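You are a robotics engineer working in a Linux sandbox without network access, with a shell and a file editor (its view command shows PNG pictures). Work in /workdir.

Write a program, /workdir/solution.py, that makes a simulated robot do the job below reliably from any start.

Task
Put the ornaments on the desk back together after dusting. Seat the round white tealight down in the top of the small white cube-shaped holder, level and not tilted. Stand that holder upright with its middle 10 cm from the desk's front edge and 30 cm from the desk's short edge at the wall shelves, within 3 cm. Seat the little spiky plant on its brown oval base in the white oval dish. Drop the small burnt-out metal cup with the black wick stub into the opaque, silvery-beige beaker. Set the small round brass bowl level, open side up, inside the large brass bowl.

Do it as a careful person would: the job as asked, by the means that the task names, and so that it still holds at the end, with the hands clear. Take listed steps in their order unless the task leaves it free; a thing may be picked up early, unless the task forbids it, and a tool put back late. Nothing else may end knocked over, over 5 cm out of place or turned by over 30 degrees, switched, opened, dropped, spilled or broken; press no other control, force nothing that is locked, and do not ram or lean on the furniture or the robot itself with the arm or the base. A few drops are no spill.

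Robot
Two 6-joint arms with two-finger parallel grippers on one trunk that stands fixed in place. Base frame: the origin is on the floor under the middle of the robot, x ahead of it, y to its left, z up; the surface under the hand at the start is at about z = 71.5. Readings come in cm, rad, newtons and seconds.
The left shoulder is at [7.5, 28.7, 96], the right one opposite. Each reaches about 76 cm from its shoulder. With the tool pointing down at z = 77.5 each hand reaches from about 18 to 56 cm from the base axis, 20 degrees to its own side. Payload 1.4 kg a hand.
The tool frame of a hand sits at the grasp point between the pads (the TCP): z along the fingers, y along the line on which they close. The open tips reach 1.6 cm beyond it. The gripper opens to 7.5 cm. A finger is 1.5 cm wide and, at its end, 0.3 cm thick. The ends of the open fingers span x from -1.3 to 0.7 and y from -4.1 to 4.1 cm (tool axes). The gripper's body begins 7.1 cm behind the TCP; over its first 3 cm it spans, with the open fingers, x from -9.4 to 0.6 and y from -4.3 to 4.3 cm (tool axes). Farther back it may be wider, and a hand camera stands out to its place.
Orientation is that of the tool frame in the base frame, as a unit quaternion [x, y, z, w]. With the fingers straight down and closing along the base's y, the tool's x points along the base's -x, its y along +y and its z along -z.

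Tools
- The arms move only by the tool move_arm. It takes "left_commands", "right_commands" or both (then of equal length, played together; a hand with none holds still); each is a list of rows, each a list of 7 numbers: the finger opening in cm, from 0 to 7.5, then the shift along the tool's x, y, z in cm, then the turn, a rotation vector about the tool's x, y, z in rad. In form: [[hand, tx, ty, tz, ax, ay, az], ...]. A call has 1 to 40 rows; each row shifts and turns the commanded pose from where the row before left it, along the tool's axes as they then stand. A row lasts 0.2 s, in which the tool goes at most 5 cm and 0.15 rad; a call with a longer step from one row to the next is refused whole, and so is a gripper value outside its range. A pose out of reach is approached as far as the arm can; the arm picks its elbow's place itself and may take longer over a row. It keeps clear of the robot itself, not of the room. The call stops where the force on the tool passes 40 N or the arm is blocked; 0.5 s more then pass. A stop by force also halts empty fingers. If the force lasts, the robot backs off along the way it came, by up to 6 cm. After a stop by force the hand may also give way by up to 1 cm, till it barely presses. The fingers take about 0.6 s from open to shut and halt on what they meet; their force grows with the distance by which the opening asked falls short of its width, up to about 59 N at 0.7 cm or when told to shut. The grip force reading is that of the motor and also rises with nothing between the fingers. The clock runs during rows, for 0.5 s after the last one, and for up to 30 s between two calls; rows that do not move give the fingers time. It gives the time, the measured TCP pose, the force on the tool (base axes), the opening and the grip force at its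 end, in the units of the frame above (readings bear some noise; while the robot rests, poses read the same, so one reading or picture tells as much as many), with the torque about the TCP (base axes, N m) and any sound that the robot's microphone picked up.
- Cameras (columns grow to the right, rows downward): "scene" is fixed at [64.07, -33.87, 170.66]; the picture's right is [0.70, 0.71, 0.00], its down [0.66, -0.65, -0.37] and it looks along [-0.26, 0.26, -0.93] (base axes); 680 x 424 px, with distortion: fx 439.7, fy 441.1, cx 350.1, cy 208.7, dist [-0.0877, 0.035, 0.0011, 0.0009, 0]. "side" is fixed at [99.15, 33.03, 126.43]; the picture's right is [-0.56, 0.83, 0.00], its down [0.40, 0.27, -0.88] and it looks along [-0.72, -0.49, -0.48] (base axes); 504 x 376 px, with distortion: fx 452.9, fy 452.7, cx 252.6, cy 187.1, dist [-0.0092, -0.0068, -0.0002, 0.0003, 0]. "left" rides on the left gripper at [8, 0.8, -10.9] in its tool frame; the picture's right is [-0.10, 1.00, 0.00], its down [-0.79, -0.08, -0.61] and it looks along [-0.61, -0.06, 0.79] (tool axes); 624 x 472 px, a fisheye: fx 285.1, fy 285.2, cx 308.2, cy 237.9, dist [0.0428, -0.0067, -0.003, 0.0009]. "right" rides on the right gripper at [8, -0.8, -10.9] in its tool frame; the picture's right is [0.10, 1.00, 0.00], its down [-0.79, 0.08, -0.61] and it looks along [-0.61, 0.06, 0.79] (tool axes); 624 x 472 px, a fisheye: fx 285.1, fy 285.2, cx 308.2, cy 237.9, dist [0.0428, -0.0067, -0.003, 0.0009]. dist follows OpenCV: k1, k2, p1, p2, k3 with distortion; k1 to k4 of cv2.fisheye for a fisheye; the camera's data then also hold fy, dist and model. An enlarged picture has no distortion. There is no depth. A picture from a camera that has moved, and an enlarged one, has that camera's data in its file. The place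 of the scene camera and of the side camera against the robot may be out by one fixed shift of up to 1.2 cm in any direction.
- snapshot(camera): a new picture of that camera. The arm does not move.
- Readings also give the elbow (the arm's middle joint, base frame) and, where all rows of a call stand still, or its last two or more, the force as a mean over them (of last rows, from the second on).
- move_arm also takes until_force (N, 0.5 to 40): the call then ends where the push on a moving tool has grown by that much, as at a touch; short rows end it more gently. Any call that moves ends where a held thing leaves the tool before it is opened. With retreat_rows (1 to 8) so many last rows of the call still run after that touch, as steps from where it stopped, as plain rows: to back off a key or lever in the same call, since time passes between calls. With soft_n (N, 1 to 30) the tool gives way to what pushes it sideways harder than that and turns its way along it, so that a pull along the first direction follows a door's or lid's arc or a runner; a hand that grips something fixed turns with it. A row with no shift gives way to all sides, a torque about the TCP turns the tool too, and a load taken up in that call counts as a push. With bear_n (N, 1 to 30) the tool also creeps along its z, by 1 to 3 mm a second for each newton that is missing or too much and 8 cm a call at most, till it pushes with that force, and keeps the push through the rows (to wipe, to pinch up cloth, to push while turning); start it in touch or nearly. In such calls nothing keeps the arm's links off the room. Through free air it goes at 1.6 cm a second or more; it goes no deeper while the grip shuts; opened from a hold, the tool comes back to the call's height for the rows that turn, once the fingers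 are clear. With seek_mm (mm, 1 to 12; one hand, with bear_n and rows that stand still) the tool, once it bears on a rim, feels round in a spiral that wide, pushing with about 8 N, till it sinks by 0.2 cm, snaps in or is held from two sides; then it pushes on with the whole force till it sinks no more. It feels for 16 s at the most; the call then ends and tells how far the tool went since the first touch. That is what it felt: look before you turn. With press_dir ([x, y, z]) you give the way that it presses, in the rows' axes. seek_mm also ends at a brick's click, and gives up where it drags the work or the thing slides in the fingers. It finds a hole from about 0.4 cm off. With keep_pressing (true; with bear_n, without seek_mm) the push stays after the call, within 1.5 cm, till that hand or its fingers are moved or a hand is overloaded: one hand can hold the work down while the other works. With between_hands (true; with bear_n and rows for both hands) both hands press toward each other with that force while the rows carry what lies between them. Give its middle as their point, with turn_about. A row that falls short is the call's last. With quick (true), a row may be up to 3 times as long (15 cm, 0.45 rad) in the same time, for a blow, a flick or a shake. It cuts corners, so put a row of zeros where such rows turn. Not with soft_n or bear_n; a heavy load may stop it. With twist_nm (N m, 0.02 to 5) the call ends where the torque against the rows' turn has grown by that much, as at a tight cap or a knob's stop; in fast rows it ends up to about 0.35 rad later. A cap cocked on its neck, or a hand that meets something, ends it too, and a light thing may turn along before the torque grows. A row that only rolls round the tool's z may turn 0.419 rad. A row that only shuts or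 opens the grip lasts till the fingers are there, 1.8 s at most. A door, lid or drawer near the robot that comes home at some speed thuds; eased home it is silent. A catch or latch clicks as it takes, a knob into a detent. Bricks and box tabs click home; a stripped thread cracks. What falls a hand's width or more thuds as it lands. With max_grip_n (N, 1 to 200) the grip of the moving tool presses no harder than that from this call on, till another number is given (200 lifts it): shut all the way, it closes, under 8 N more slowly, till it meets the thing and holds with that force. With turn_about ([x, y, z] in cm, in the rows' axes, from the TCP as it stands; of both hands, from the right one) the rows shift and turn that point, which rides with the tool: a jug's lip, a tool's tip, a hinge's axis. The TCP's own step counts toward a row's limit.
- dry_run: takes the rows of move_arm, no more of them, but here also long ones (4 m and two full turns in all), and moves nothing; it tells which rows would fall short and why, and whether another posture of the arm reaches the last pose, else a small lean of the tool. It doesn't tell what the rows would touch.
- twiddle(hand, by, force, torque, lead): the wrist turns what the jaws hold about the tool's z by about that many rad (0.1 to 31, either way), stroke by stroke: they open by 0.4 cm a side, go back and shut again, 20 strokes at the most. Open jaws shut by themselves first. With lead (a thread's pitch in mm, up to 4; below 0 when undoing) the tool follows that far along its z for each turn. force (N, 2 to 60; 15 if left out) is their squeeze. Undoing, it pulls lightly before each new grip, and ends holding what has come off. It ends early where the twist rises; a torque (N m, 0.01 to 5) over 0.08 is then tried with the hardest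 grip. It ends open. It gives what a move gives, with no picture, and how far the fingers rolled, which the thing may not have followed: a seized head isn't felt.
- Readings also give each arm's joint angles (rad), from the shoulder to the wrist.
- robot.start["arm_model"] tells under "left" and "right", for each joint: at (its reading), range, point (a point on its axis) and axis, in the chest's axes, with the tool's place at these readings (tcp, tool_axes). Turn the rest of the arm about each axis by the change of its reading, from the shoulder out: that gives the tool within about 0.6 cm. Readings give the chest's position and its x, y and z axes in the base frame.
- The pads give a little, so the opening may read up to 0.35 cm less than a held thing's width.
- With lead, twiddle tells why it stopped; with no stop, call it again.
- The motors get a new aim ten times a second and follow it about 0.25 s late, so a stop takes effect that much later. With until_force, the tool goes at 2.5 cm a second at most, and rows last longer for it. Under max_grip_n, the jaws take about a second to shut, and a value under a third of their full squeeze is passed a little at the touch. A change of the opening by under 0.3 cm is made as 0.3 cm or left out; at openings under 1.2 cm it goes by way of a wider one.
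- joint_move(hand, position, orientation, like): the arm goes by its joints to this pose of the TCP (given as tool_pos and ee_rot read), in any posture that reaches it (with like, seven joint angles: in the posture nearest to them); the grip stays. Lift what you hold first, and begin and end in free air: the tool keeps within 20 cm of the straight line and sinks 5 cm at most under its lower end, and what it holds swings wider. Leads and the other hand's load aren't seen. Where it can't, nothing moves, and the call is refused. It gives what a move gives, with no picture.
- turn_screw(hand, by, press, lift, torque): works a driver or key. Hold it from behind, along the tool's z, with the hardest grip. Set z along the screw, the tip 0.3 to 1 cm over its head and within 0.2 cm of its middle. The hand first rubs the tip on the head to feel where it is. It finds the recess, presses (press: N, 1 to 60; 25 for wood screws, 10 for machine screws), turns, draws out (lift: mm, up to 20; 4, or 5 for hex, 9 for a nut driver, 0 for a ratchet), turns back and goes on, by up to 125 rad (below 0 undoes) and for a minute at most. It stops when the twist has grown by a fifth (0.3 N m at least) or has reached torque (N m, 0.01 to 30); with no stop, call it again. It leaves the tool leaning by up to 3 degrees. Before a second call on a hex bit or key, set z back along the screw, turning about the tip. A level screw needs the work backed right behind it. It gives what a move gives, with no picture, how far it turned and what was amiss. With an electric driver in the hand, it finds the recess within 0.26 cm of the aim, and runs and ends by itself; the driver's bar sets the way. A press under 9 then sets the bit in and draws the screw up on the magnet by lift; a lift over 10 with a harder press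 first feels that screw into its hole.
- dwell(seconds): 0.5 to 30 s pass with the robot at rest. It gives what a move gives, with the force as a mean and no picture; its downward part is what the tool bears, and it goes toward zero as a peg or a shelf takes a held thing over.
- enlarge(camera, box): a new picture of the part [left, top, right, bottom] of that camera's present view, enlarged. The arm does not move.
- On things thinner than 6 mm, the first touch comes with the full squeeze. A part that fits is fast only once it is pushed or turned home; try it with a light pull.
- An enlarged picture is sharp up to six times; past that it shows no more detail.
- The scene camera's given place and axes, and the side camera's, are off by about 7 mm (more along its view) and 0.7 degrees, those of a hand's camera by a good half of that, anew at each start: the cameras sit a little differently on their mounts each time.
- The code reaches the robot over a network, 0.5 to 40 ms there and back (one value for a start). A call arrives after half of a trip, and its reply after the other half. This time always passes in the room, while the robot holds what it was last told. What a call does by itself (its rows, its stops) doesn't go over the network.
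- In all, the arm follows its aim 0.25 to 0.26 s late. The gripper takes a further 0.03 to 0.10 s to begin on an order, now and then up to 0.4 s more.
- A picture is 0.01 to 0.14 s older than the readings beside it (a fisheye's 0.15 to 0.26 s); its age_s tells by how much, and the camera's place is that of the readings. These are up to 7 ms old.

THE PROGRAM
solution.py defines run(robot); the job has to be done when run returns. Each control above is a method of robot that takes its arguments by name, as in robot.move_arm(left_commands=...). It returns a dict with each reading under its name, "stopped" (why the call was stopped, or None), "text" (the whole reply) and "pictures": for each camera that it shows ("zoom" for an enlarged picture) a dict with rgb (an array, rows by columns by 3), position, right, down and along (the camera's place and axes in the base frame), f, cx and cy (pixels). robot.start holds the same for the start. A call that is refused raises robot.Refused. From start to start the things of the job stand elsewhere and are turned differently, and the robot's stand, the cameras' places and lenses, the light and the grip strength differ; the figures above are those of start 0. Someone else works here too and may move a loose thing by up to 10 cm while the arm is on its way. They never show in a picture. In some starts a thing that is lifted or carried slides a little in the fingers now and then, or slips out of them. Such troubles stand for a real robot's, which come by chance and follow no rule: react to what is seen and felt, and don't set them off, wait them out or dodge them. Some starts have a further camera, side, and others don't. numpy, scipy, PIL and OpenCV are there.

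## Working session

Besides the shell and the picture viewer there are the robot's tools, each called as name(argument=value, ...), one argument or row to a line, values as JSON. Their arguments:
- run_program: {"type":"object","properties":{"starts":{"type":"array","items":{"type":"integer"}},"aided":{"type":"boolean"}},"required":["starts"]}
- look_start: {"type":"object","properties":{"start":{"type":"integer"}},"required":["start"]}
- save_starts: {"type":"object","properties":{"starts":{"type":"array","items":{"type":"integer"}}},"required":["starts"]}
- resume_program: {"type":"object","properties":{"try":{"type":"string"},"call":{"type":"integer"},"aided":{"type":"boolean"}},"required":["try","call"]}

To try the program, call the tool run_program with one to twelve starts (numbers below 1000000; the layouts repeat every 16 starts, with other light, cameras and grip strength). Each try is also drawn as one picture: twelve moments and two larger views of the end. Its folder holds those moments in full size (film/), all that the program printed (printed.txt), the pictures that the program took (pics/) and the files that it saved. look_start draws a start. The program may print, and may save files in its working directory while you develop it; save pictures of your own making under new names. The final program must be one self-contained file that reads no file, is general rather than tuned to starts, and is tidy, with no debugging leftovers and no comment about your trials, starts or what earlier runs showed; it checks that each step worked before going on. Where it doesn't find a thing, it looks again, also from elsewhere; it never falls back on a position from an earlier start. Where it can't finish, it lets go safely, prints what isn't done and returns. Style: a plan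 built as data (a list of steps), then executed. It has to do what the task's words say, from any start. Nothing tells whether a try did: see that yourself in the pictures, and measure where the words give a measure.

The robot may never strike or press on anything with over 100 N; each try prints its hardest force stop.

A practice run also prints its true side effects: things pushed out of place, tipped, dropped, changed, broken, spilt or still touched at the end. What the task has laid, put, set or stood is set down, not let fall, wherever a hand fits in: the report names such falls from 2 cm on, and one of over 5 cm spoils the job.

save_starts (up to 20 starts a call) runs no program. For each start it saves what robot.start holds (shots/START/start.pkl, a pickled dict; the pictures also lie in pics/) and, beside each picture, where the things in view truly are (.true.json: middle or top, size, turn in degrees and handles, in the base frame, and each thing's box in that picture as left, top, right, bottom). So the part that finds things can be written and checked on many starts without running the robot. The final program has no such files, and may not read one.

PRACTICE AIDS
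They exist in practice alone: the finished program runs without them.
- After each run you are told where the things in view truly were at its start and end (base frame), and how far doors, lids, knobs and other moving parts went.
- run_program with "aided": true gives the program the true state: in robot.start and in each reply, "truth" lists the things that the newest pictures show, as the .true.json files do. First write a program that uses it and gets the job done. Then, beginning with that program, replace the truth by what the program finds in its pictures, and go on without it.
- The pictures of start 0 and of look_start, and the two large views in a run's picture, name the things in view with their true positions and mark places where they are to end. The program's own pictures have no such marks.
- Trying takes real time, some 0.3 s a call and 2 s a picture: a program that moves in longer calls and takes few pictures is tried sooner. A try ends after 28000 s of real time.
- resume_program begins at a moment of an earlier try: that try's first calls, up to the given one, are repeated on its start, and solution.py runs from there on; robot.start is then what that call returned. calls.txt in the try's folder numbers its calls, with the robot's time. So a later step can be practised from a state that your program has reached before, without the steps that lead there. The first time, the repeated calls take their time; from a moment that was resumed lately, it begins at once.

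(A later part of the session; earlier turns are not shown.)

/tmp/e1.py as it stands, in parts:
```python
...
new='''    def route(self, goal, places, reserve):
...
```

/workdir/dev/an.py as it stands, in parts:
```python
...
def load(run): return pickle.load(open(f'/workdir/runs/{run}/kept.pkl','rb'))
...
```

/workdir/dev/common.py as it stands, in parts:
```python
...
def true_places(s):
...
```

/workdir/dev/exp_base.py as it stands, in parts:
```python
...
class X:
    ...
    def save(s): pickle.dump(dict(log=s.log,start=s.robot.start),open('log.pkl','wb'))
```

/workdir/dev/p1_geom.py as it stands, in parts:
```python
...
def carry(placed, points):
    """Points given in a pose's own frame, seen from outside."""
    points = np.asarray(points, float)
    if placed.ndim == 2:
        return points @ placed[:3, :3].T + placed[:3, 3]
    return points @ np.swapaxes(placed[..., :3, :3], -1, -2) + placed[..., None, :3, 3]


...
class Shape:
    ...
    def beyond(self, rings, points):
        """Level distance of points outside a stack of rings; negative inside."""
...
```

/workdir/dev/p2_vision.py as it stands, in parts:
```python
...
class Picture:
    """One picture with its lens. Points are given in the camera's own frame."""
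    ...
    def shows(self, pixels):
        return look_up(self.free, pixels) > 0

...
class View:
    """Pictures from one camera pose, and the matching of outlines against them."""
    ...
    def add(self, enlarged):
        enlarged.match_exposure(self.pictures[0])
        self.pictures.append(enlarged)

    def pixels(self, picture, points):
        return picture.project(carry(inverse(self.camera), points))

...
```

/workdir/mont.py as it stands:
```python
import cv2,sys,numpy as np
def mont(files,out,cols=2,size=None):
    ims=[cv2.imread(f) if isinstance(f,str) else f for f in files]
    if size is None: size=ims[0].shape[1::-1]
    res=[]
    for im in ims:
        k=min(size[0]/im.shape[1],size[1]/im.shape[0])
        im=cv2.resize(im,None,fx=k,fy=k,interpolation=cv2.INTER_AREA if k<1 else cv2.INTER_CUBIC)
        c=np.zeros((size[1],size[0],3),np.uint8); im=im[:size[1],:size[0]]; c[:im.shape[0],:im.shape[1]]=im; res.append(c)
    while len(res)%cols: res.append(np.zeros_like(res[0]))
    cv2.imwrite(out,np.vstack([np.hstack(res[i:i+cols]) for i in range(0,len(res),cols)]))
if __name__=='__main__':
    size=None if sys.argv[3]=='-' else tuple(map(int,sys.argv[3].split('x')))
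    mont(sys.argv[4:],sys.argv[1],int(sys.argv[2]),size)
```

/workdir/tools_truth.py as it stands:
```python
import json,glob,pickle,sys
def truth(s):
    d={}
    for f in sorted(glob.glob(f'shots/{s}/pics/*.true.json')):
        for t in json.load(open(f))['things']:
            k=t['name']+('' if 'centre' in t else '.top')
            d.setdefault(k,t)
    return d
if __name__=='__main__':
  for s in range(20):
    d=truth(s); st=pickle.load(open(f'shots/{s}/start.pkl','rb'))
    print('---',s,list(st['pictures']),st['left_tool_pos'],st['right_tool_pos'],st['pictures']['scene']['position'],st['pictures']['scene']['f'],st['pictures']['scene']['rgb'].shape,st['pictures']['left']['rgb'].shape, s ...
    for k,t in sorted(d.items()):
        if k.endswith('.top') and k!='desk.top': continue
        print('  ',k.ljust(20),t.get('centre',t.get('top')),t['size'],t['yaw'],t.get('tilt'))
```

```bash
cd /workdir && cat dev/p6_job.py; cat dev/harness.py | head -80; cat build.py
```

```text
# ---------------------------------------------------------------- the plan

def grips(on_thing, on_pad, tilts, yaw=0.0, lean=0.0):
    """Tool poses in a thing's frame that bring a point between the pads onto a point of the thing."""
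    return [pose(on_thing, turn(yaw * DEG * UP) @ leaning(tilt * DEG, lean * DEG)) @ pose(-np.array(on_pad))
            for tilt in tilts]


@dataclass
class Step:
    """Take a thing and put it into a container, or on a spot of the desk."""
    text: str
    thing: str
    target: str
    grips: list
    width: float                                  # of the thing between the pads
    opening: float                                # of the fingers while they close in
    squeeze: float                                # in N
    aim: float                                    # how near the thing is brought to its seat
    limits: tuple                                 # done within this level distance, height and tilt
    spot: tuple = None                            # on the desk, from its corner
    narrow: bool = False                          # the fingers stay above the container's rim
    leeway: float = 0                             # the seat lies this far off the middle, for the outer finger


PLAN = [
    Step("seat the tealight in its holder", "tealight", "holder",
         grips((0, 0, 0.65), (0.1, 0, 1.6), (0, 8, 16, 24, 32, 40)),
         width=3.75, opening=5.8, squeeze=14, aim=0.13, limits=(0.8, 0.75, 9 * DEG), narrow=True),
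    Step("stand the holder 10 cm from the front edge and 30 cm from the short edge", "holder", "desk",
         grips((0, 0, 4.8), (-0.6, 0, 0), (0, 10, 20, 30)),
         width=5.15, opening=7.2, squeeze=22, aim=0.3, limits=(2.2, 0.8, 6 * DEG), spot=(10, -30, 0)),
    Step("seat the plant in the oval dish", "plant", "dish",
         grips((-0.1, 0, 4.2), (-0.1, 0, 0.4), (-15, -8, 0), yaw=180)
         + grips((-0.1, 0, 4.2), (-0.4, 0, 0.4), (30, 38)),
         width=5.7, opening=7.5, squeeze=28, aim=0.3, limits=(3.5, 1.2, 15 * DEG)),
    Step("drop the burnt-out cup into the beaker", "burnt-out cup", "beaker",
         grips((0, 0, 0.65), (0.1, 0, 1.6), (0, 8, 16, 24, 32, 40)),
         width=3.75, opening=5.8, squeeze=7, aim=0.4, limits=(3.7, 5.0, np.pi), narrow=True),
    Step("set the small bowl in the large bowl", "small bowl", "large bowl",
         grips((0, -7.05, 4.2), (-0.1, 0, 1.3), (8, 16, 24), lean=20)
         + grips((0, 7.05, 4.2), (-0.1, 0, 1.3), (8, 16, 24), lean=-20),
         width=0.4, opening=3.0, squeeze=50, aim=0.25, limits=(1.7, 1.0, 12 * DEG), leeway=0.2),
]
STRIDE = 3.0                                      # the hand goes down no farther between two looks
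TRIES = 4                                         # for a step, and one more for each step that is done
MOST_TRIES = 25
BOTH_REACH = np.array([36.0, 0.0, DESK_Z])        # a place that either hand reaches with ease


def anchor(step, places):
    """The middle of the place where a step's thing is to stand."""
    if step.target == "desk":
        return places["desk"] @ pose(step.spot)
    return seated_in(step.target, places[step.target])


def seats(step):
    """Poses about the anchor in which the thing may be let go."""
    if step.target == "desk":
        shifts = 1.4 * np.array([(0, 0, 0), (1, 0, 0), (-1, 0, 0), (0, 1, 0), (0, -1, 0)])
        return np.vstack([shifted(turns(np.arange(0, 360, 15) * DEG), shift) for shift in shifts])
    if SHAPES[step.target].symmetry == np.pi:
        return turns(np.array([0, 180, -8, 8, 172, 188]) * DEG)
    return turns(np.arange(0, 360, 7.5) * DEG)


def letting_go(step, places, seat, held):
    """The tool poses at which the thing is let go over these seats."""
    middle = anchor(step, places)
    tools = middle @ seat @ inverse(held)
    if not step.narrow:
        return shifted(tools, step.leeway * unit((middle[:3, 3] - tools[..., :3, 3]) * [1, 1, 0]))
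    rim = places[step.target][2, 3] + SHAPES[step.target].height
    tips = carry(tools, hand_points(step.width))[..., 2].min(-1)
    return shifted(tools, np.maximum(rim + 0.1 - tips, 0)[..., None] * UP)


def misplacement(step, places):
    """How far a thing is from its seat: level distance, height and tilt."""
    off = inverse(anchor(step, places)) @ places[step.thing]
    return length(off[:2, 3]), abs(off[2, 3]), tilt_of(off)


def aside(step, places, near):
    """The move of a step's thing to a free spot of the desk, near a point."""
    spots = np.array(list(product(np.arange(8.0, 27), np.arange(-85.0, -7), [0])))
    points = carry(places["desk"], spots)
    gaps = np.full(len(spots), 4.0 + SHAPES[step.thing].radius)
    for name, placed in [*places.items(), *((other.thing, anchor(other, places)) for other in PLAN if other.spot)]:
        if name != "desk" and name != step.thing and not (name in places and stands_in(name, step.thing, places)):
            gaps = np.minimum(gaps, SHAPES[name].beyond([np.max(SHAPES[name].wall, 0)], carry(inverse(placed), points)))
    spot = spots[np.argmax(10 * gaps - length(points - near))]
    return replace(step, target="desk", spot=spot, aim=0.6, limits=(4.0, 0.8, 6 * DEG), narrow=False, leeway=0)


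def holds(arm, step):
    return abs(arm.gap - step.width) < 0.8 and arm.gap > 0.12


# ---------------------------------------------------------------- doing it

class Job:
    def __init__(self, robot):
        self.arms = [Arm(robot, side) for side in SIDES]
        self.map = Map(robot)
        self.tried = Counter()                    # how often each step was tried and each thing not found
        self.attempts = defaultdict(list)         # the tool poses that were tried for a thing, by arm
        self.dropped = set()                      # things that fell and have not been set down since
        self.step, self.taken_from = PLAN[0], None

    @property
    def places(self):
        return self.map.places

    def park(self, but=None):
        for arm in self.arms:
            if arm is not but:
                arm.park(self.places)

    def done(self, step):
        if step.thing not in (self.places if step.target == "desk" else self.map.contents):
            return False
        if step.thing not in self.places or (step.thing in self.dropped and not step.narrow):
            return False
        return all(np.less_equal(misplacement(step, self.places), step.limits))

    def next_step(self):
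        """The first step that is not done and may still be tried, by a fresh look at the whole desk."""
        self.park()
        self.map.survey()
        waiting = [step for step in PLAN if not self.done(step)]
        return next((step for step in waiting if self.tried[step.text] < TRIES + len(PLAN) - len(waiting)), None)

    # ---- choosing

    def rate(self, arm, step, tools, points, places, close_to, least=0.3):
        """A score for each tool pose by its room, its reach and its camera's sight; very low where it is unfit."""
        reach = np.minimum(arm.margin(tools), arm.margin(shifted(tools, 9 * UP)))
        scores, able = np.full(len(tools), -100.0), reach > 0.03
        if able.any():
            factors = {**dict.fromkeys(close_to, 4), "desk": 6}
            room = np.min([clearance(carry(shifted(tools[able], way_out(tools[able]) * lift), points), places, factors)
                           for lift in (0, 2, 4.5)], 0)
            sight = clearance(carry(tools[able], SIGHT_POINTS), without(places, factors), {"desk": 100})
            fair = 3 * np.tanh(room / 2) + 3 * np.tanh(reach[able] / 0.17) + np.tanh(sight / 1.5) - 1
            scores[able] = np.where(room > least, fair, -50)
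        for tried in self.attempts[step.thing, arm.side]:
            scores -= np.exp(-(((tools - tried) / [0.7, 0.7, 0.7, 5]) ** 2).sum((1, 2)))
        return scores

    def rate_seats(self, arm, step, held, places, least=0.3):
        """A score for each seat, for a thing held like this."""
        others = without(places, self.map.with_riders(step.thing))
        options = seats(step)
        tools = shifted(letting_go(step, self.places, options, held), 0.6 * UP * step.narrow)
        scores = self.rate(arm, step, tools, hand_points(step.width + 1.0), others, [step.target], least)
        if step.target == "desk":
            scores[clearance(carry(anchor(step, self.places) @ options, SHAPES[step.thing].points + UP), others) < 0.3] = -50
        elif SHAPES[step.target].power > 2:
            along, across = (tools[:, :3, 1] @ self.places[step.target][:3, :2]).T
            scores += 1.5 * abs(along * across)   # a square leaves most play along its diagonals
        return scores - 1.2 * length(options[:, :2, 3]) - 1e-4 * np.arange(len(scores))

    def choose_grip(self, step, places):
        """The arm and the tool pose on the thing that suit both taking and placing best; None if none do."""
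        best, found = -5.0, None
        others, close_to = without(places, self.map.riders(step.thing)), [step.thing, container_of(step.thing, places)]
        for arm, grip in product(self.arms, step.grips):
            options = likenesses(step.thing) @ grip
            taking = self.rate(arm, step, places[step.thing] @ options, hand_points(step.opening), others, close_to)
            if taking.max() < -5:
                continue
            both = taking.max(), self.rate_seats(arm, step, inverse(grip), places).max()
            score = min(both) + 0.3 * sum(both) - 2.5 * np.arcsin(abs(grip[2, 0]))
            if score > best:
                best, found = score, (arm, options[taking.argmax()])
        note("grip", found and found[0].side, found and found[1], best)  # DEV
        return found

    def making_room(self, step):
        """The move that makes a step possible: of a thing that is in the way, or else of its own thing."""
        for other in PLAN:
            if other.thing in self.places and other.thing not in (step.thing, step.target, *self.map.contents):
                if self.choose_grip(step, without(self.places, self.map.with_riders(other.thing))):
                    return aside(other, self.places, self.places[other.thing][:3, 3])
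        return aside(step, self.places, BOTH_REACH)

    # ---- moving by sight

    def hover(self, arm, tool, least):
        """The lowest pose above a tool pose at which hand and load are well clear; an empty hand stays high."""
        tools = shifted(np.tile(tool, (16, 1, 1)), np.outer(least + np.arange(16.0), UP))
        clear = clearance(carry(tools, arm.points()), without(self.places, arm.load)) > (2.3 if arm.load else 4.0)
        if not arm.load:
            clear &= (tools[:, 2, 3] > ABOVE_ALL) | (arm.margin(shifted(tools, UP)) < 0.03)
        return tools[clear.argmax() if clear.any() else 0]

    def look(self, arm, step, focus, enlarged=False):
        if arm.load and not holds(arm, step):
            raise Trouble(f"the {step.thing} has left the hand")
        _, moved = self.map.look(arm, focus, enlarged)
        return moved

    def watch(self, *arguments):
        for name in self.look(*arguments):
            raise Moved(f"the {name} was moved")

    def close_in(self, arm, step, focus, goal, level, height, stride=STRIDE):
        """Move to goal(), which follows what is seen, until the hand is seen to be there or felt to rest."""
        enlarged = min(level, height) < 0.25 and focus != "desk" and SHAPES[focus].radius < 4
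        most_force, touches = 13, 0
        for _ in range(6):
            if arm.move(goal(), 0.7 * level, 0.7 * height, stride, most_force):
                most_force = min(most_force + 6, 25)      # the joints' friction counts in it
            touches += arm.ease()
            self.watch(arm, step, focus, enlarged)
            note("close_in", most_force, arm.error(goal())[0], arm.error(goal())[1] / DEG)  # DEV
            if arm.is_at(goal(), level, height):
                return
            if touches == 2:
                height = 1.0 if arm.load and not step.narrow else 0.3
                break
        if not arm.is_at(goal(), 2 * level, 2 * height, 6 * DEG):
            raise Trouble(f"the hand stays {length(arm.error(goal())[0]):.1f} cm from its aim")

    def come_over(self, arm, step, focus, goal):
        """Travel to above goal() and go down, stride by stride, until it is near."""
        arm.travel(self.hover(arm, goal(), 1.5), self.places)
        for _ in range(8):
            self.watch(arm, step, focus)
            above = -arm.error(goal())[0][2]
            if above < STRIDE + 0.5:
                return
            arm.follow([shifted(goal(), (above - STRIDE) * UP)], 1.0, until_force=20)

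    def look_down(self, point):
        """A hand's view of a point from above, with an enlargement; None if no hand gets there."""
        cost, tool, arm = min(((*arm.vantage(point, self.places), arm) for arm in self.arms), key=lambda way: way[0])
        if tool is None:
            return None
        self.park(but=arm)
        arm.grip(WIDE_OPEN)
        arm.travel(tool, self.places)
        view, _ = self.map.look(arm)
        arm.enlarge(view, point)
        keep("down", view, self.places, arm)  # DEV
        return view

    def search(self, name):
        """Look for a thing from above: where it was last seen, in the containers and all over the desk."""
        last = self.map.last_seen[name][:3, 3] if name in self.map.last_seen else BOTH_REACH
        points = [np.r_[last[:2], DESK_Z], *carry(self.places["desk"], list(product((8, 26), range(-8, -90, -20), [0])))]
        points += [seated_in(other, placed)[:3, 3] for other, placed in self.places.items() if fits_in(name, other)]
        for point in sorted(points, key=lambda point: length((point - last)[:2])):
            view = self.look_down(point)
            if view and self.map.find_near(view, name, point, least=FOUND + 0.07):
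                return
        self.tried[name] += 1
        raise Trouble(f"the {name} is not found")

    # ---- taking and placing

    def reach_for(self, step):
        """Bring the open fingers around the thing; tells of which arm."""
        choice = self.choose_grip(step, self.places)
        if choice is None:
            raise Trouble(f"no hand has room and reach for the {step.thing}")
        arm, grip = choice
        self.attempts[step.thing, arm.side].append(self.places[step.thing] @ grip)
        self.park(but=arm)
        arm.grip(WIDE_OPEN)

        def grasp(back=0.0):
            tool = self.places[step.thing] @ grip
            return shifted(tool, back * way_out(tool))

        self.come_over(arm, step, step.thing, lambda: grasp(4.0))
        arm.opening = step.opening
        self.close_in(arm, step, step.thing, lambda: grasp(4.0), 0.6, 1.0, 2 * STRIDE)
        self.close_in(arm, step, step.thing, grasp, 0.3, 0.2 if SHAPES[step.thing].height < 2 else 0.3)
        return arm

    def take(self, step):
        """Pick the thing up; tells with which arm."""
        self.map.contents.pop(step.thing, None)
        arm = despite_moves(self.reach_for, step)
        arm.grip(0, max_grip_n=step.squeeze)
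        for _ in range(4):
            if arm.gap > step.width + 0.4:        # a fingertip that drags on the desk halts a gentle grip
                arm.follow([shifted(arm.tool, 0.2 * UP)], 1.0)
        if not holds(arm, step):
            raise Trouble(f"the fingers close to {arm.gap:.1f} cm, which is not the {step.thing}")
        self.look(arm, step, step.thing, SHAPES[step.thing].height < 2)
        self.taken_from = self.places[step.thing][:3, 3]
        arm.load = {name: inverse(arm.tool) @ self.places[name] for name in self.map.with_riders(step.thing)}
        arm.follow([shifted(arm.tool, 3 * UP)], 0.6)
        self.look(arm, step, None)
        return arm

    def lower(self, arm, step):
        """Carry the thing over its seat and bring it down."""
        scores = self.rate_seats(arm, step, arm.load[step.thing], self.places, least=-1.2)
        if scores.max() < -5:
            raise Trouble(f"there is no room or reach to place the {step.thing}")
        seat = seats(step)[scores.argmax()]

        def goal(lift=0.0):
            return shifted(letting_go(step, self.places, seat, arm.load[step.thing]), lift * UP)

        self.attempts[step.thing, arm.side].append(goal())
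        self.come_over(arm, step, step.target, lambda: goal(1.6))
        self.close_in(arm, step, step.target, lambda: goal(1.6), step.aim, 0.5)
        if step.narrow:
            self.close_in(arm, step, step.target, goal, 1.5 * step.aim, 0.15, 0.5)
            return
        for most_force in (10, 14, 18):
            arm.follow([goal(-0.5)], 0.4, until_force=most_force)
            rests = arm.ease()
            self.look(arm, step, step.target)
            note("set_down", goal()[:3, 3] - arm.tool[:3, 3])  # DEV
            if rests or arm.error(goal())[0][2] > -0.35:
                break
        if arm.error(goal())[0][2] < -2.0:
            raise Trouble(f"the {step.thing} does not come down")

    def place(self, arm, step):
        despite_moves(self.lower, arm, step)
        fall = anchor(step, self.places)[2, 3] - self.places[step.thing][2, 3]
        self.map.put(step.thing, shifted(self.places[step.thing], fall * UP))
        self.dropped.discard(step.thing)
        self.let_go(arm, step)

    def let_go(self, arm, step):
        """Open the fingers and take the hand up and away."""
        opening, arm.load = max(arm.opening, min(WIDE_OPEN, step.width + 1.2)), {}
        for _ in range(5):
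            arm.grip(opening)
            if arm.gap > opening - 0.25:
                break
            arm.grip(max(arm.gap - 0.35, 0))      # fingers that spread within a container would lift it
            arm.follow([shifted(arm.tool, 0.6 * way_out(arm.tool))], 1.0)
        out = shifted(arm.tool, 3.5 * way_out(arm.tool))
        arm.follow([out, self.hover(arm, out, 2)], 1.5)

    def inspect(self, step):
        """Look from above at how the thing, and what it holds, has come to rest."""
        point = anchor(step, self.places)[:3, 3]
        view = self.look_down(point)
        for name in self.map.with_riders(step.thing):
            if not (view and self.map.find_near(view, name, point, reach=3, least=CONFIRMED)):
                self.map.contents.pop(name, None)
                raise Trouble(f"the {name} is not seen at its place")
        note("inspect", misplacement(step, self.places))  # DEV
        if not self.done(step):
            raise Trouble(f"the {step.thing} does not sit right")

    def move_thing(self, step):
        self.step = step
        self.place(self.take(step), step)
        self.inspect(step)

    def do(self, step):
        self.tried[step.text] += 1
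        for name in SEARCH_ORDER:
            needed = name in (step.target, step.thing)
            if name not in self.places or (needed and is_home(name, self.places) and name not in self.map.contents):
                if self.tried[name] < 1 + needed:
                    self.search(name)
                elif needed:
                    raise Trouble(f"the {name} is still missing")
        if not self.done(step):
            if self.choose_grip(step, self.places) is None:
                self.move_thing(self.making_room(step))
            self.move_thing(step)

    # ---- when a step has failed

    def put_down(self, arm, step):
        """Set what the hand holds back on the desk, by sight or else by touch."""
        try:
            despite_moves(self.lower, arm, aside(step, self.places, self.taken_from))
        except Trouble:
            if holds(arm, step):
                foot = (arm.tool @ arm.load[step.thing])[2, 3]
                arm.follow([shifted(arm.tool, (DESK_Z - 0.5 - foot) * UP)], 0.5, until_force=8)

    def recover(self):
        """Free the hands, and note where what they held may be now."""
        step = self.step
        for arm in self.arms:
            arm.ease()
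            if arm.load:
                arm.send(np.zeros((3, 6)))
                if holds(arm, step):
                    self.put_down(arm, step)
                if not holds(arm, step):
                    self.dropped.add(step.thing)
                for name, held in arm.load.items():
                    self.places[name] = self.map.last_seen[name] = upright(arm.tool @ held)
                    self.map.contents.pop(name, None)
            if not arm.parked:
                self.let_go(arm, step)


def despite_moves(action, *arguments):
    """Do an action, beginning it again if things are moved meanwhile."""
    for _ in range(3):
        try:
            return action(*arguments)
        except Moved as moved:
            note("MOVED", moved)  # DEV
            continue
    return action(*arguments)


def run(robot):
    job = Job(robot)
    for _ in range(MOST_TRIES):
        try:
            step = job.next_step()
            if step is None:
                break
            job.do(step)
        except (Trouble, robot.Refused) as trouble:
            print(f"Setback: {str(trouble)[:90]}")
            note("TROUBLE", trouble)  # DEV
            job.recover()
    left = [step.text for step in PLAN if not job.done(step)]
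    print("Not done: " + "; ".join(left) if left else "All done.")


# ---- DEV harness
import pickle, time, traceback
np.set_printoptions(precision=2, suppress=True, linewidth=200)
_LOG = open("log.txt", "w"); _KEPT = []; _STATE = {"n": 0, "t": 0, "truth": None, "pic": 0}
def _fmt(v):
    if isinstance(v, np.ndarray) and v.shape == (4, 4): return f"{v[:3,3]} yaw {yaw_of(v)/DEG:.0f} tilt {tilt_of(v)/DEG:.1f}"
    if isinstance(v, (float, np.floating)): return f"{v:.2f}"
    if isinstance(v, (list, tuple)): return "[" + " ".join(map(_fmt, v)) + "]"
    if isinstance(v, dict): return "{" + " ".join(f"{k}:{_fmt(x)}" for k, x in v.items()) + "}"
    return str(v)
def note(*a): print(f"#{_STATE['n']} {_STATE['t']:.0f}s", *map(_fmt, a), file=_LOG, flush=True)
def keep(tag, view, places, arm=None):
    _KEPT.append(dict(tag=tag, n=_STATE["n"], camera=view.camera.copy(), places={k: v.copy() for k, v in places.items()}, truth=_STATE["truth"],
        pics=[p.data for p in view.pictures], arm=arm and dict(side=arm.side, gap=arm.gap, tool=arm.tool, reading=arm.reading, mount=arm.mount, load=dict(arm.load))))
    if arm: note("drift", arm.offset, turn_vector(arm.twist) / DEG, "tool", arm.tool[:3, 3])
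_init = Picture.__init__
def _init2(self, data):
    _init(self, data); self.data = {k: v for k, v in data.items() if k != "rgb"}
Picture.__init__ = _init2
class _Spy:
    def __init__(s, robot): s._r = robot; s.start = robot.start; s.Refused = robot.Refused
    def __getattr__(s, name):
        def call(**k):
            r = getattr(s._r, name)(**k); _STATE["n"] += 1; _STATE["t"] = r.get("t", _STATE["t"])
            for p in r.get("pictures", {}).values(): p["call"] = _STATE["n"]; _STATE["pic"] += 1; p["index"] = _STATE["pic"]
            if name == "snapshot" and r.get("truth"): _STATE["truth"] = r["truth"]
            if name == "move_arm":
                h = "left" if "left_commands" in k else "right"; rows = np.array(k[h + "_commands"])
                print(f"   m{_STATE['n']} {h[0]} n={len(rows)} g={rows[0,0]:.1f} d={rows[:,1:4].sum(0)} pos={r[h+'_tool_pos']} F={r[h+'_force']} gap={r[h+'_finger_gap']} gf={r[h+'_finger_force']}",
                      r["stopped"] or "", "REACH " + str([v for x, v in r.items() if "out of reach" in x]) + str(r[h + "_joint angles"]) if "out of reach" in r["text"] else "", [x for x in r if "sound" in x and r[x]] and str([r[x] for x in r if "sound" in x]) or "", file=_LOG, flush=True)
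            return r
        return call
SLIPS = []
_send = Arm.send; _RNG = np.random.default_rng()
def _send2(self, rows, **options):
    name = next(iter(self.load), None)
    if name in SLIPS and len(rows) > 7 and not options and self.opening == 0 and _RNG.random() < (0.25 if len(rows) < 11 else 1):
        SLIPS.remove(name); k = int(_RNG.integers(3, min(len(rows), 38) - 3)); gap = min(self.gap + 0.7, 7.5)
        commands = [[0.0 if i < k else float(gap), *map(float, row)] for i, row in enumerate(rows[:k + 3])]
        self.read(self.robot.move_arm(**{self.side + "_commands": commands})); _send(self, np.zeros((4, 6)))
        note("INJECT", name, k, len(rows), self.tool[:3, 3]); return "the held thing left the tool"
    return _send(self, rows, **options)
Arm.send = _send2
_run = run
def run(robot):
    t0 = time.time()
    try: _run(_Spy(robot))
    except Exception: note(traceback.format_exc()); print(traceback.format_exc()[-400:])
    finally:
        pickle.dump(_KEPT, open("kept.pkl", "wb")); note("real", time.time() - t0, "cpu", time.process_time())
import glob,sys
src="\n\n".join(open(f).read().rstrip("\n")+"\n" for f in sorted(glob.glob('/workdir/dev/p[0-9]_*.py')))
if sys.argv[1:]==['final']:
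    src="".join(l for l in src.splitlines(True) if "# DEV" not in l).rstrip("\n")+"\n"
else: src+=open('/workdir/dev/harness.py').read()
compile(src,'solution.py','exec'); open('/workdir/solution.py','w').write(src); print(len(src.splitlines()),'lines')
```

```bash
cd /workdir && cat dev/t32.py; cat sm.py; ls runs | tail -30; python - <<'E'
from PIL import Image
a=Image.open('start0/pics/000_scene.png').convert('RGB'); b=Image.open('start0/pics/000_side.png').convert('RGB')
print(a.size,b.size)
W=a.width+b.width; im=Image.new('RGB',(W,max(a.height,b.height))); im.paste(a,(0,0)); im.paste(b,(a.width,0)); im.save('pics/a.png')
E
```

```text
from an import *
for run in sys.argv[1:]:
    K=load(run); s=int(run.split('start')[1]); TP=true_places(s)
    k=K[0]; P=k['places']; off=np.median([P[n][:3,3]-TP[n][:3,3] for n in ('holder','beaker','small bowl','tealight') if n in P],0)
    print(run,P['desk'][:2,3]-TP['desk'][:2,3]-off[:2],round(yaw_of(P['desk'])/DEG,2))
v=view_of(run,k); ims=[draw(v,P,v.pictures[0],1.3)]+[draw(v,P,p,1.3) for p in v.pictures[1:] if p.shows(v.pixels(p,carry(P['desk'],[[5,0,0],[15,0,0]]))).any()]
v0=View(v.pictures[:1],v.pictures[0].stated_pose); d=find_desk(v0); print(d[:3,3],v0.support('desk',{'desk':d}))
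mont(ims,'pics/a.png',2)
import sys,glob,re,os
sys.path.insert(0,'/workdir/dev')
from an import *
# one line per run: inspections, final truth, troubles
for d in sorted(glob.glob(f'runs/{sys.argv[1]}_start*'),key=lambda d:int(d.split('start')[1])):
    L=open(d+'/log.txt').read().splitlines(); out=[]
    for i,l in enumerate(L):
        if ' inspect ' in l:
            f=[x for x in L[max(0,i-2):i] if 'find_near' in x]; m=re.findall(r'[\d.]+',l.split('inspect')[1])
            out.append('/'.join(re.search(r' (\d\.\d\d) ',x).group(1)[1:] for x in f)+f"({float(m[0]):.1f},{float(m[1]):.1f},{float(m[2])/DEG:.0f})")
    T={}
    for k in load(os.path.basename(d)): T.update(tru(k))
    print(d[9:].ljust(8),' '.join(out),'| tilt',[int(T[n][3]) for n in ('tealight','holder','plant','burnt-out cup','small bowl') if n in T],L[-1].split('s ',1)[-1])
    for l in L:
        if 'TROUBLE' in l or 'INJECT' in l or 'REACH' in l or 'left the tool' in l or 'MOVED' in l or 'Error' in l: print('     ',l[:260])
017_start64
017_start65
017_start66
017_start67
017_start68
017_start69
017_start71
017_start72
017_start73
017_start74
017_start75
018_start76
018_start77
018_start78
018_start79
018_start80
018_start81
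018_start82
018_start83
018_start84
018_start85
018_start86
018_start87
019_start87
020_start84
021_start84
022_start84
023_start84
024_start84
025_start84
(680, 424) (504, 376)
```

View /workdir/pics/a.png

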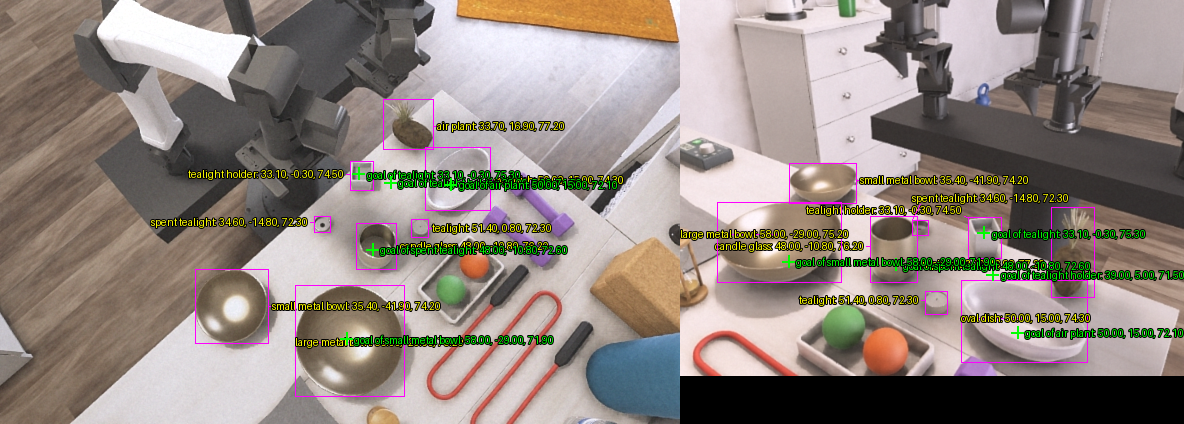

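```bash
cd /workdir && sed -n 1,80p dev/an.py; ls shots | head -30; ls shots/0 shots/0/pics; ls runs/018_start79 runs/018_start79/pics | head -30
```

```text
from common import *
HALF={'tealight':.85,'burnt-out cup':.75,'holder':3.0,'small bowl':2.67,'large bowl':3.75,'beaker':4.75,'dish':2.75,'plant':5.75}
def load(run): return pickle.load(open(f'/workdir/runs/{run}/kept.pkl','rb'))
def tru(k): return {NAMES[t['name']]:np.r_[t['centre'][:2],t['foot_top_z'][0],t['tilt'],t['yaw']] for t in k['truth'] or [] if t['name'] in NAMES and 'centre' in t}
def view_of(run,k,mask=True):
    files=sorted(glob.glob(f'/workdir/runs/{run}/pics/*.png')); files=[f for f in files if not os.path.basename(f).startswith('000')]
    pics=[]
    for d in k['pics']:
        p=Picture({**d,'rgb':cv2.imread(files[d['index']-1])[...,::-1].copy()})
        if k['arm'] and mask:
            a=Arm.__new__(Arm); a.gap=k['arm']['gap']; a.mount=k['arm']['mount']; a.without_hand(p)
        pics.append(p)
    v=View(pics[:1],k['camera'].copy())
    for p in pics[1:]: v.add(p)
    return v
def crop(v,places,point,i=-1,half=150,size=520,names=None):
    p=v.pictures[i]; k=size/(2*half); u=(v.pixels(p,point)*k).astype(int); h=size//2; H,W=(np.array(p.free.shape)*k).astype(int); u=np.clip(u,[0,0],[W,H])
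    return cv2.copyMakeBorder(draw(v,places,p,k,names),h,h,h,h,0)[u[1]:u[1]+size,u[0]:u[0]+size]
if __name__=='__main__':
    run=sys.argv[1]; K=load(run); T0=tru(K[0]); off=np.mean([K[0]['places'][n][:2,3]-T0[n][:2] for n in T0 if n in K[0]['places']],0)
    for k in K:
        a=k['arm']
        if a and a['load']:
            n=list(a['load'])[0]; T=tru(k); e=a['tool']@a['load'][n]; c=CONTAINERS.get(n)
            if n not in T: continue
            o=k['places'][c][:2,3]-T[c][:2] if c in T else off
            print(k['n'],n[:6],'err',np.r_[e[:2,3]-o,e[2,3]]-T[n][:3],'tilt',round(tilt_of(e)/DEG,1),T[n][3],'held',a['load'][n][:3,3],'read-true z',round(a['reading'][2,3]-T[n][2],2),len(k['pics']))
0
1
10
11
12
13
14
15
16
17
18
19
2
3
4
5
6
7
8
9
shots/0:
pics
start.pkl

shots/0/pics:
000_left.json
000_left.png
000_left.true.json
000_right.json
000_right.png
000_right.true.json
000_scene.json
000_scene.png
000_scene.true.json
000_side.json
000_side.png
000_side.true.json
runs/018_start79:
calls.txt
film
film.png
kept.pkl
log.txt
pics
printed.txt
solution.py

runs/018_start79/pics:
000_left.json
000_left.png
000_right.json
000_right.png
000_scene.json
000_scene.png
000_side.json
000_side.png
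004_scene.json
004_scene.png
005_zoom.json
005_zoom.png
006_zoom.json
006_zoom.png
007_zoom.json
007_zoom.png
008_zoom.json
008_zoom.png
009_zoom.json
```

save_starts(
  starts=[1000,1001,1002,1003,1004,1005,1006,1007,1008,1009,1010,1011,1012,1013,1014,1015,1016,1017,1018,1019],
)

```text
shots/1000: start.pkl, pics/000_scene.true.json, pics/000_right.true.json, pics/000_left.true.json, pics/000_side.true.json
shots/1001: start.pkl, pics/000_scene.true.json, pics/000_right.true.json, pics/000_left.true.json, pics/000_side.true.json
shots/1002: start.pkl, pics/000_scene.true.json, pics/000_right.true.json, pics/000_left.true.json, pics/000_side.true.json
shots/1003: start.pkl, pics/000_scene.true.json, pics/000_right.true.json, pics/000_left.true.json, pics/000_side.true.json
shots/1004: start.pkl, pics/000_scene.true.json, pics/000_right.true.json, pics/000_left.true.json, pics/000_side.true.json
shots/1005: start.pkl, pics/000_scene.true.json, pics/000_right.true.json, pics/000_left.true.json, pics/000_side.true.json
shots/1006: start.pkl, pics/000_scene.true.json, pics/000_right.true.json, pics/000_left.true.json, pics/000_side.true.json
shots/1007: start.pkl, pics/000_scene.true.json, pics/000_right.true.json, pics/000_left.true.json, pics/000_side.true.json
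shots/1008: start.pkl, pics/000_scene.true.json, pics/000_right.true.json, pics/000_left.true.json, pics/000_side.true.json
shots/1009: start.pkl, pics/000_scene.true.json, pics/000_right.true.json, pics/000_left.true.json, pics/000_side.true.json
shots/1010: start.pkl, pics/000_scene.true.json, pics/000_right.true.json, pics/000_left.true.json, pics/000_side.true.json
shots/1011: start.pkl, pics/000_scene.true.json, pics/000_right.true.json, pics/000_left.true.json, pics/000_side.true.json
shots/1012: start.pkl, pics/000_scene.true.json, pics/000_right.true.json, pics/000_left.true.json, pics/000_side.true.json
shots/1013: start.pkl, pics/000_scene.true.json, pics/000_right.true.json, pics/000_left.true.json, pics/000_side.true.json
shots/1014: start.pkl, pics/000_scene.true.json, pics/000_right.true.json, pics/000_left.true.json, pics/000_side.true.json
shots/1015: start.pkl, pics/000_scene.true.json, pics/000_right.true.json, pics/000_left.true.json, pics/000_side.true.json
shots/1016: start.pkl, pics/000_scene.true.json, pics/000_right.true.json, pics/000_left.true.json, pics/000_side.true.json
shots/1017: start.pkl, pics/000_scene.true.json, pics/000_right.true.json, pics/000_left.true.json, pics/000_side.true.json
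shots/1018: start.pkl, pics/000_scene.true.json, pics/000_right.true.json, pics/000_left.true.json, pics/000_side.true.json
shots/1019: start.pkl, pics/000_scene.true.json, pics/000_right.true.json, pics/000_left.true.json, pics/000_side.true.json
```

```bash
cd /workdir && cat dev/common.py; cat > dev/t36.py <<'E'
from an import *
import json
rows=[]
seen=set()
for d in sorted(glob.glob('/workdir/shots/*'))+sorted(glob.glob('/workdir/runs/*_start*')):
    s=int(d.split('start')[1]) if 'start' in d else int(os.path.basename(d))
    if s in seen or not os.path.exists(d+'/pics/000_scene.json'): continue
    if 'runs' in d and int(os.path.basename(d)[:3])>=19 and int(os.path.basename(d)[:3])<=25: continue
    seen.add(s)
    j=json.load(open(d+'/pics/000_scene.json')); p=Picture({**j,'rgb':np.zeros((424,680,3),np.uint8)+99 if 'size' not in j else np.zeros((j['size'][1],j['size'][0],3),np.uint8)+99})
    im=cv2.imread(d+'/pics/000_scene.png'); p=Picture({**j,'rgb':im[...,::-1].copy()})
    v=View([p],p.stated_pose); D=true_places(s%16)['desk']
    xs=np.arange(0,50.); vis=p.shows(v.pixels(p,carry(D,np.outer(xs,[1,0,0]))))
    ys=np.arange(0,50.); beyond=p.shows(v.pixels(p,carry(D,np.outer(ys,[0,1,0]))))
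    rows.append((int(vis.sum()),int(beyond.sum()),s,s%16,im.shape[:2],np.round(p.stated_pose[:3,3]),round(p.focal[0]),D[:2,3]))
for r in sorted(rows)[:14]: print(r)
print(len(rows))
E
cd dev && python t36.py
```

```text
import sys,pickle,glob,json,os,time
sys.path[:0]=['/workdir','/workdir/dev']
from mont import mont
from tools_truth import truth as _truth
for f in sorted(glob.glob('/workdir/dev/p[0-9]_*.py')): exec(compile(open(f).read(),f,'exec'))
np.set_printoptions(precision=2,suppress=True,linewidth=200)
NAMES={'tealight':'tealight','spent tealight':'burnt-out cup','tealight holder':'holder','air plant':'plant','oval dish':'dish','candle glass':'beaker','small metal bowl':'small bowl','large metal bowl':'large bowl'}
def true_places(s):
    l=s%16; d={}
    for k in (l,l+16):
        if os.path.exists(f'/workdir/shots/{k}'): d={**_truth(k),**d}
    P={NAMES[k]:standing(*t['centre'][:2],71.5,t['yaw']*DEG) for k,t in d.items() if k in NAMES}
    if 'large bowl' not in P: P['large bowl']=standing(*d['metal bowl.top']['top'][:2],71.5)
    if 'dish' not in P: P['dish']=standing(*d['white dish.top']['top'][:2],71.5,d['white dish.top']['yaw']*DEG)
    c=d['desk.top']['top'] if 'desk.top' in d else [66.5,-35]
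    P['desk']=standing(c[0]-42.5,c[1]+75,71.5)
    return P
def draw(view,places,picture=None,k=1,names=None):
    picture=picture or view.pictures[0]; v=View([picture],view.camera)
    im=picture.rgb[...,::-1].copy(); im[picture.free==0]=im[picture.free==0]*.7+[50,0,0]
    im=cv2.resize(im,None,fx=k,fy=k,interpolation=cv2.INTER_CUBIC)
    for n in names or places:
        for l in v.lines(n,places):
            _,px,nr,_=v.trace(l,places[n]); o,w=l.edges.across(px,nr,2); s=(w*np.exp(-(o/2.2)**4)).max(1)
            for u,g in zip(px,s): cv2.circle(im,tuple(int(t) for t in ((u+.5)*k-.5).round()),1,(0,200,0) if g>.4 else (0,0,255),-1)
    return im

def truth_places(tr):
    return {NAMES[t['name']]:standing(*t['centre'][:2],71.5,t['yaw']*DEG) for t in tr or [] if t['name'] in NAMES and 'centre' in t}
def note(*a): pass
def keep(*a): passTraceback (most recent call last):
  File "/workdir/dev/t36.py", line 12, in <module>
    v=View([p],p.stated_pose); D=true_places(s%16)['desk']
                                 ~~~~~~~~~~~^^^^^^
  File "/workdir/dev/common.py", line 13, in true_places
    if 'large bowl' not in P: P['large bowl']=standing(*d['metal bowl.top']['top'][:2],71.5)
                                                        ~^^^^^^^^^^^^^^^^^^
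KeyError: 'metal bowl.top'
```

```bash
cd /workdir && cat tools_truth.py; python - <<'E'
import sys; sys.path.insert(0,'/workdir')
from tools_truth import truth
for l in range(16):
    a=truth(l); b=truth(1008+l if l<12 else 992+l)
    print(l, a.get('desk.top',{}).get('top'), b.get('desk.top',{}).get('top'), [k for k in ('large metal bowl','metal bowl.top') if k in a], [k for k in ('large metal bowl','metal bowl.top') if k in b])
E
```

```text
import json,glob,pickle,sys
def truth(s):
    d={}
    for f in sorted(glob.glob(f'shots/{s}/pics/*.true.json')):
        for t in json.load(open(f))['things']:
            k=t['name']+('' if 'centre' in t else '.top')
            d.setdefault(k,t)
    return d
if __name__=='__main__':
  for s in range(20):
    d=truth(s); st=pickle.load(open(f'shots/{s}/start.pkl','rb'))
    print('---',s,list(st['pictures']),st['left_tool_pos'],st['right_tool_pos'],st['pictures']['scene']['position'],st['pictures']['scene']['f'],st['pictures']['scene']['rgb'].shape,st['pictures']['left']['rgb'].shape, st['chest position'])
    for k,t in sorted(d.items()):
        if k.endswith('.top') and k!='desk.top': continue
        print('  ',k.ljust(20),t.get('centre',t.get('top')),t['size'],t['yaw'],t.get('tilt'))
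0 [71.5, -40.0, 71.5] [71.5, -40.0, 71.5] ['large metal bowl', 'metal bowl.top'] ['large metal bowl', 'metal bowl.top']
1 [76.5, -40.0, 71.5] [76.5, -40.0, 71.5] ['large metal bowl', 'metal bowl.top'] ['large metal bowl', 'metal bowl.top']
2 [71.5, -35.0, 71.5] [71.5, -35.0, 71.5] ['large metal bowl', 'metal bowl.top'] ['large metal bowl', 'metal bowl.top']
3 [71.5, -35.0, 71.5] [71.5, -35.0, 71.5] ['metal bowl.top'] ['large metal bowl', 'metal bowl.top']
4 [71.5, -30.0, 71.5] [71.5, -30.0, 71.5] ['large metal bowl', 'metal bowl.top'] ['large metal bowl', 'metal bowl.top']
5 [66.5, -35.0, 71.5] None ['large metal bowl', 'metal bowl.top'] ['large metal bowl', 'metal bowl.top']
6 None [66.5, -35.0, 71.5] ['large metal bowl', 'metal bowl.top'] ['large metal bowl', 'metal bowl.top']
7 [71.5, -35.0, 71.5] [71.5, -35.0, 71.5] ['large metal bowl', 'metal bowl.top'] ['large metal bowl', 'metal bowl.top']
8 [76.5, -30.0, 71.5] [76.5, -30.0, 71.5] ['metal bowl.top'] ['large metal bowl', 'metal bowl.top']
9 [71.5, -40.0, 71.5] [71.5, -40.0, 71.5] ['large metal bowl', 'metal bowl.top'] ['large metal bowl', 'metal bowl.top']
10 [71.5, -35.0, 71.5] [71.5, -35.0, 71.5] ['large metal bowl', 'metal bowl.top'] ['large metal bowl', 'metal bowl.top']
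11 [76.5, -35.0, 71.5] [76.5, -35.0, 71.5] ['large metal bowl', 'metal bowl.top'] ['metal bowl.top']
12 [71.5, -40.0, 71.5] [71.5, -40.0, 71.5] ['large metal bowl', 'metal bowl.top'] ['large metal bowl', 'metal bowl.top']
13 [76.5, -35.0, 71.5] [76.5, -35.0, 71.5] ['large metal bowl', 'metal bowl.top'] ['large metal bowl', 'metal bowl.top']
14 [66.5, -35.0, 71.5] [66.5, -35.0, 71.5] ['large metal bowl', 'metal bowl.top'] ['large metal bowl', 'metal bowl.top']
15 [76.5, -35.0, 71.5] [76.5, -35.0, 71.5] ['large metal bowl', 'metal bowl.top'] ['large metal bowl', 'metal bowl.top']
```

```bash
cd /workdir && python dev/t36.py
```

```text
(12, 7, 79, 15, (424, 680), array([ 51.,  23., 173.]), 497, array([34., 40.]))
(13, 9, 1005, 13, (424, 680), array([ 65.,  26., 172.]), 497, array([34., 40.]))
(14, 9, 77, 13, (424, 680), array([ 63.,  24., 173.]), 499, array([34., 40.]))
(14, 10, 59, 11, (424, 680), array([ 58.,  29., 172.]), 514, array([34., 40.]))
(16, 11, 3, 3, (424, 680), array([ 52.,  11., 172.]), 446, array([29., 40.]))
(18, 21, 1007, 15, (424, 680), array([ 56.,  14., 174.]), 534, array([34., 40.]))
(20, 16, 1003, 11, (424, 680), array([ 46.,   9., 181.]), 535, array([34., 40.]))
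(21, 7, 45, 13, (424, 680), array([ 53.,  19., 176.]), 453, array([34., 40.]))
(21, 25, 47, 15, (424, 680), array([ 67.,  15., 171.]), 535, array([34., 40.]))
(22, 23, 19, 3, (424, 680), array([ 61.,   6., 170.]), 478, array([29., 40.]))
(23, 10, 11, 11, (424, 680), array([ 45.,  15., 181.]), 499, array([34., 40.]))
(23, 23, 1009, 1, (424, 680), array([ 60.,  17., 172.]), 508, array([34., 35.]))
(24, 11, 1016, 8, (424, 680), array([ 51.,  33., 167.]), 441, array([34., 45.]))
(24, 25, 33, 1, (424, 680), array([ 55.,   0., 176.]), 534, array([34., 35.]))
89
```

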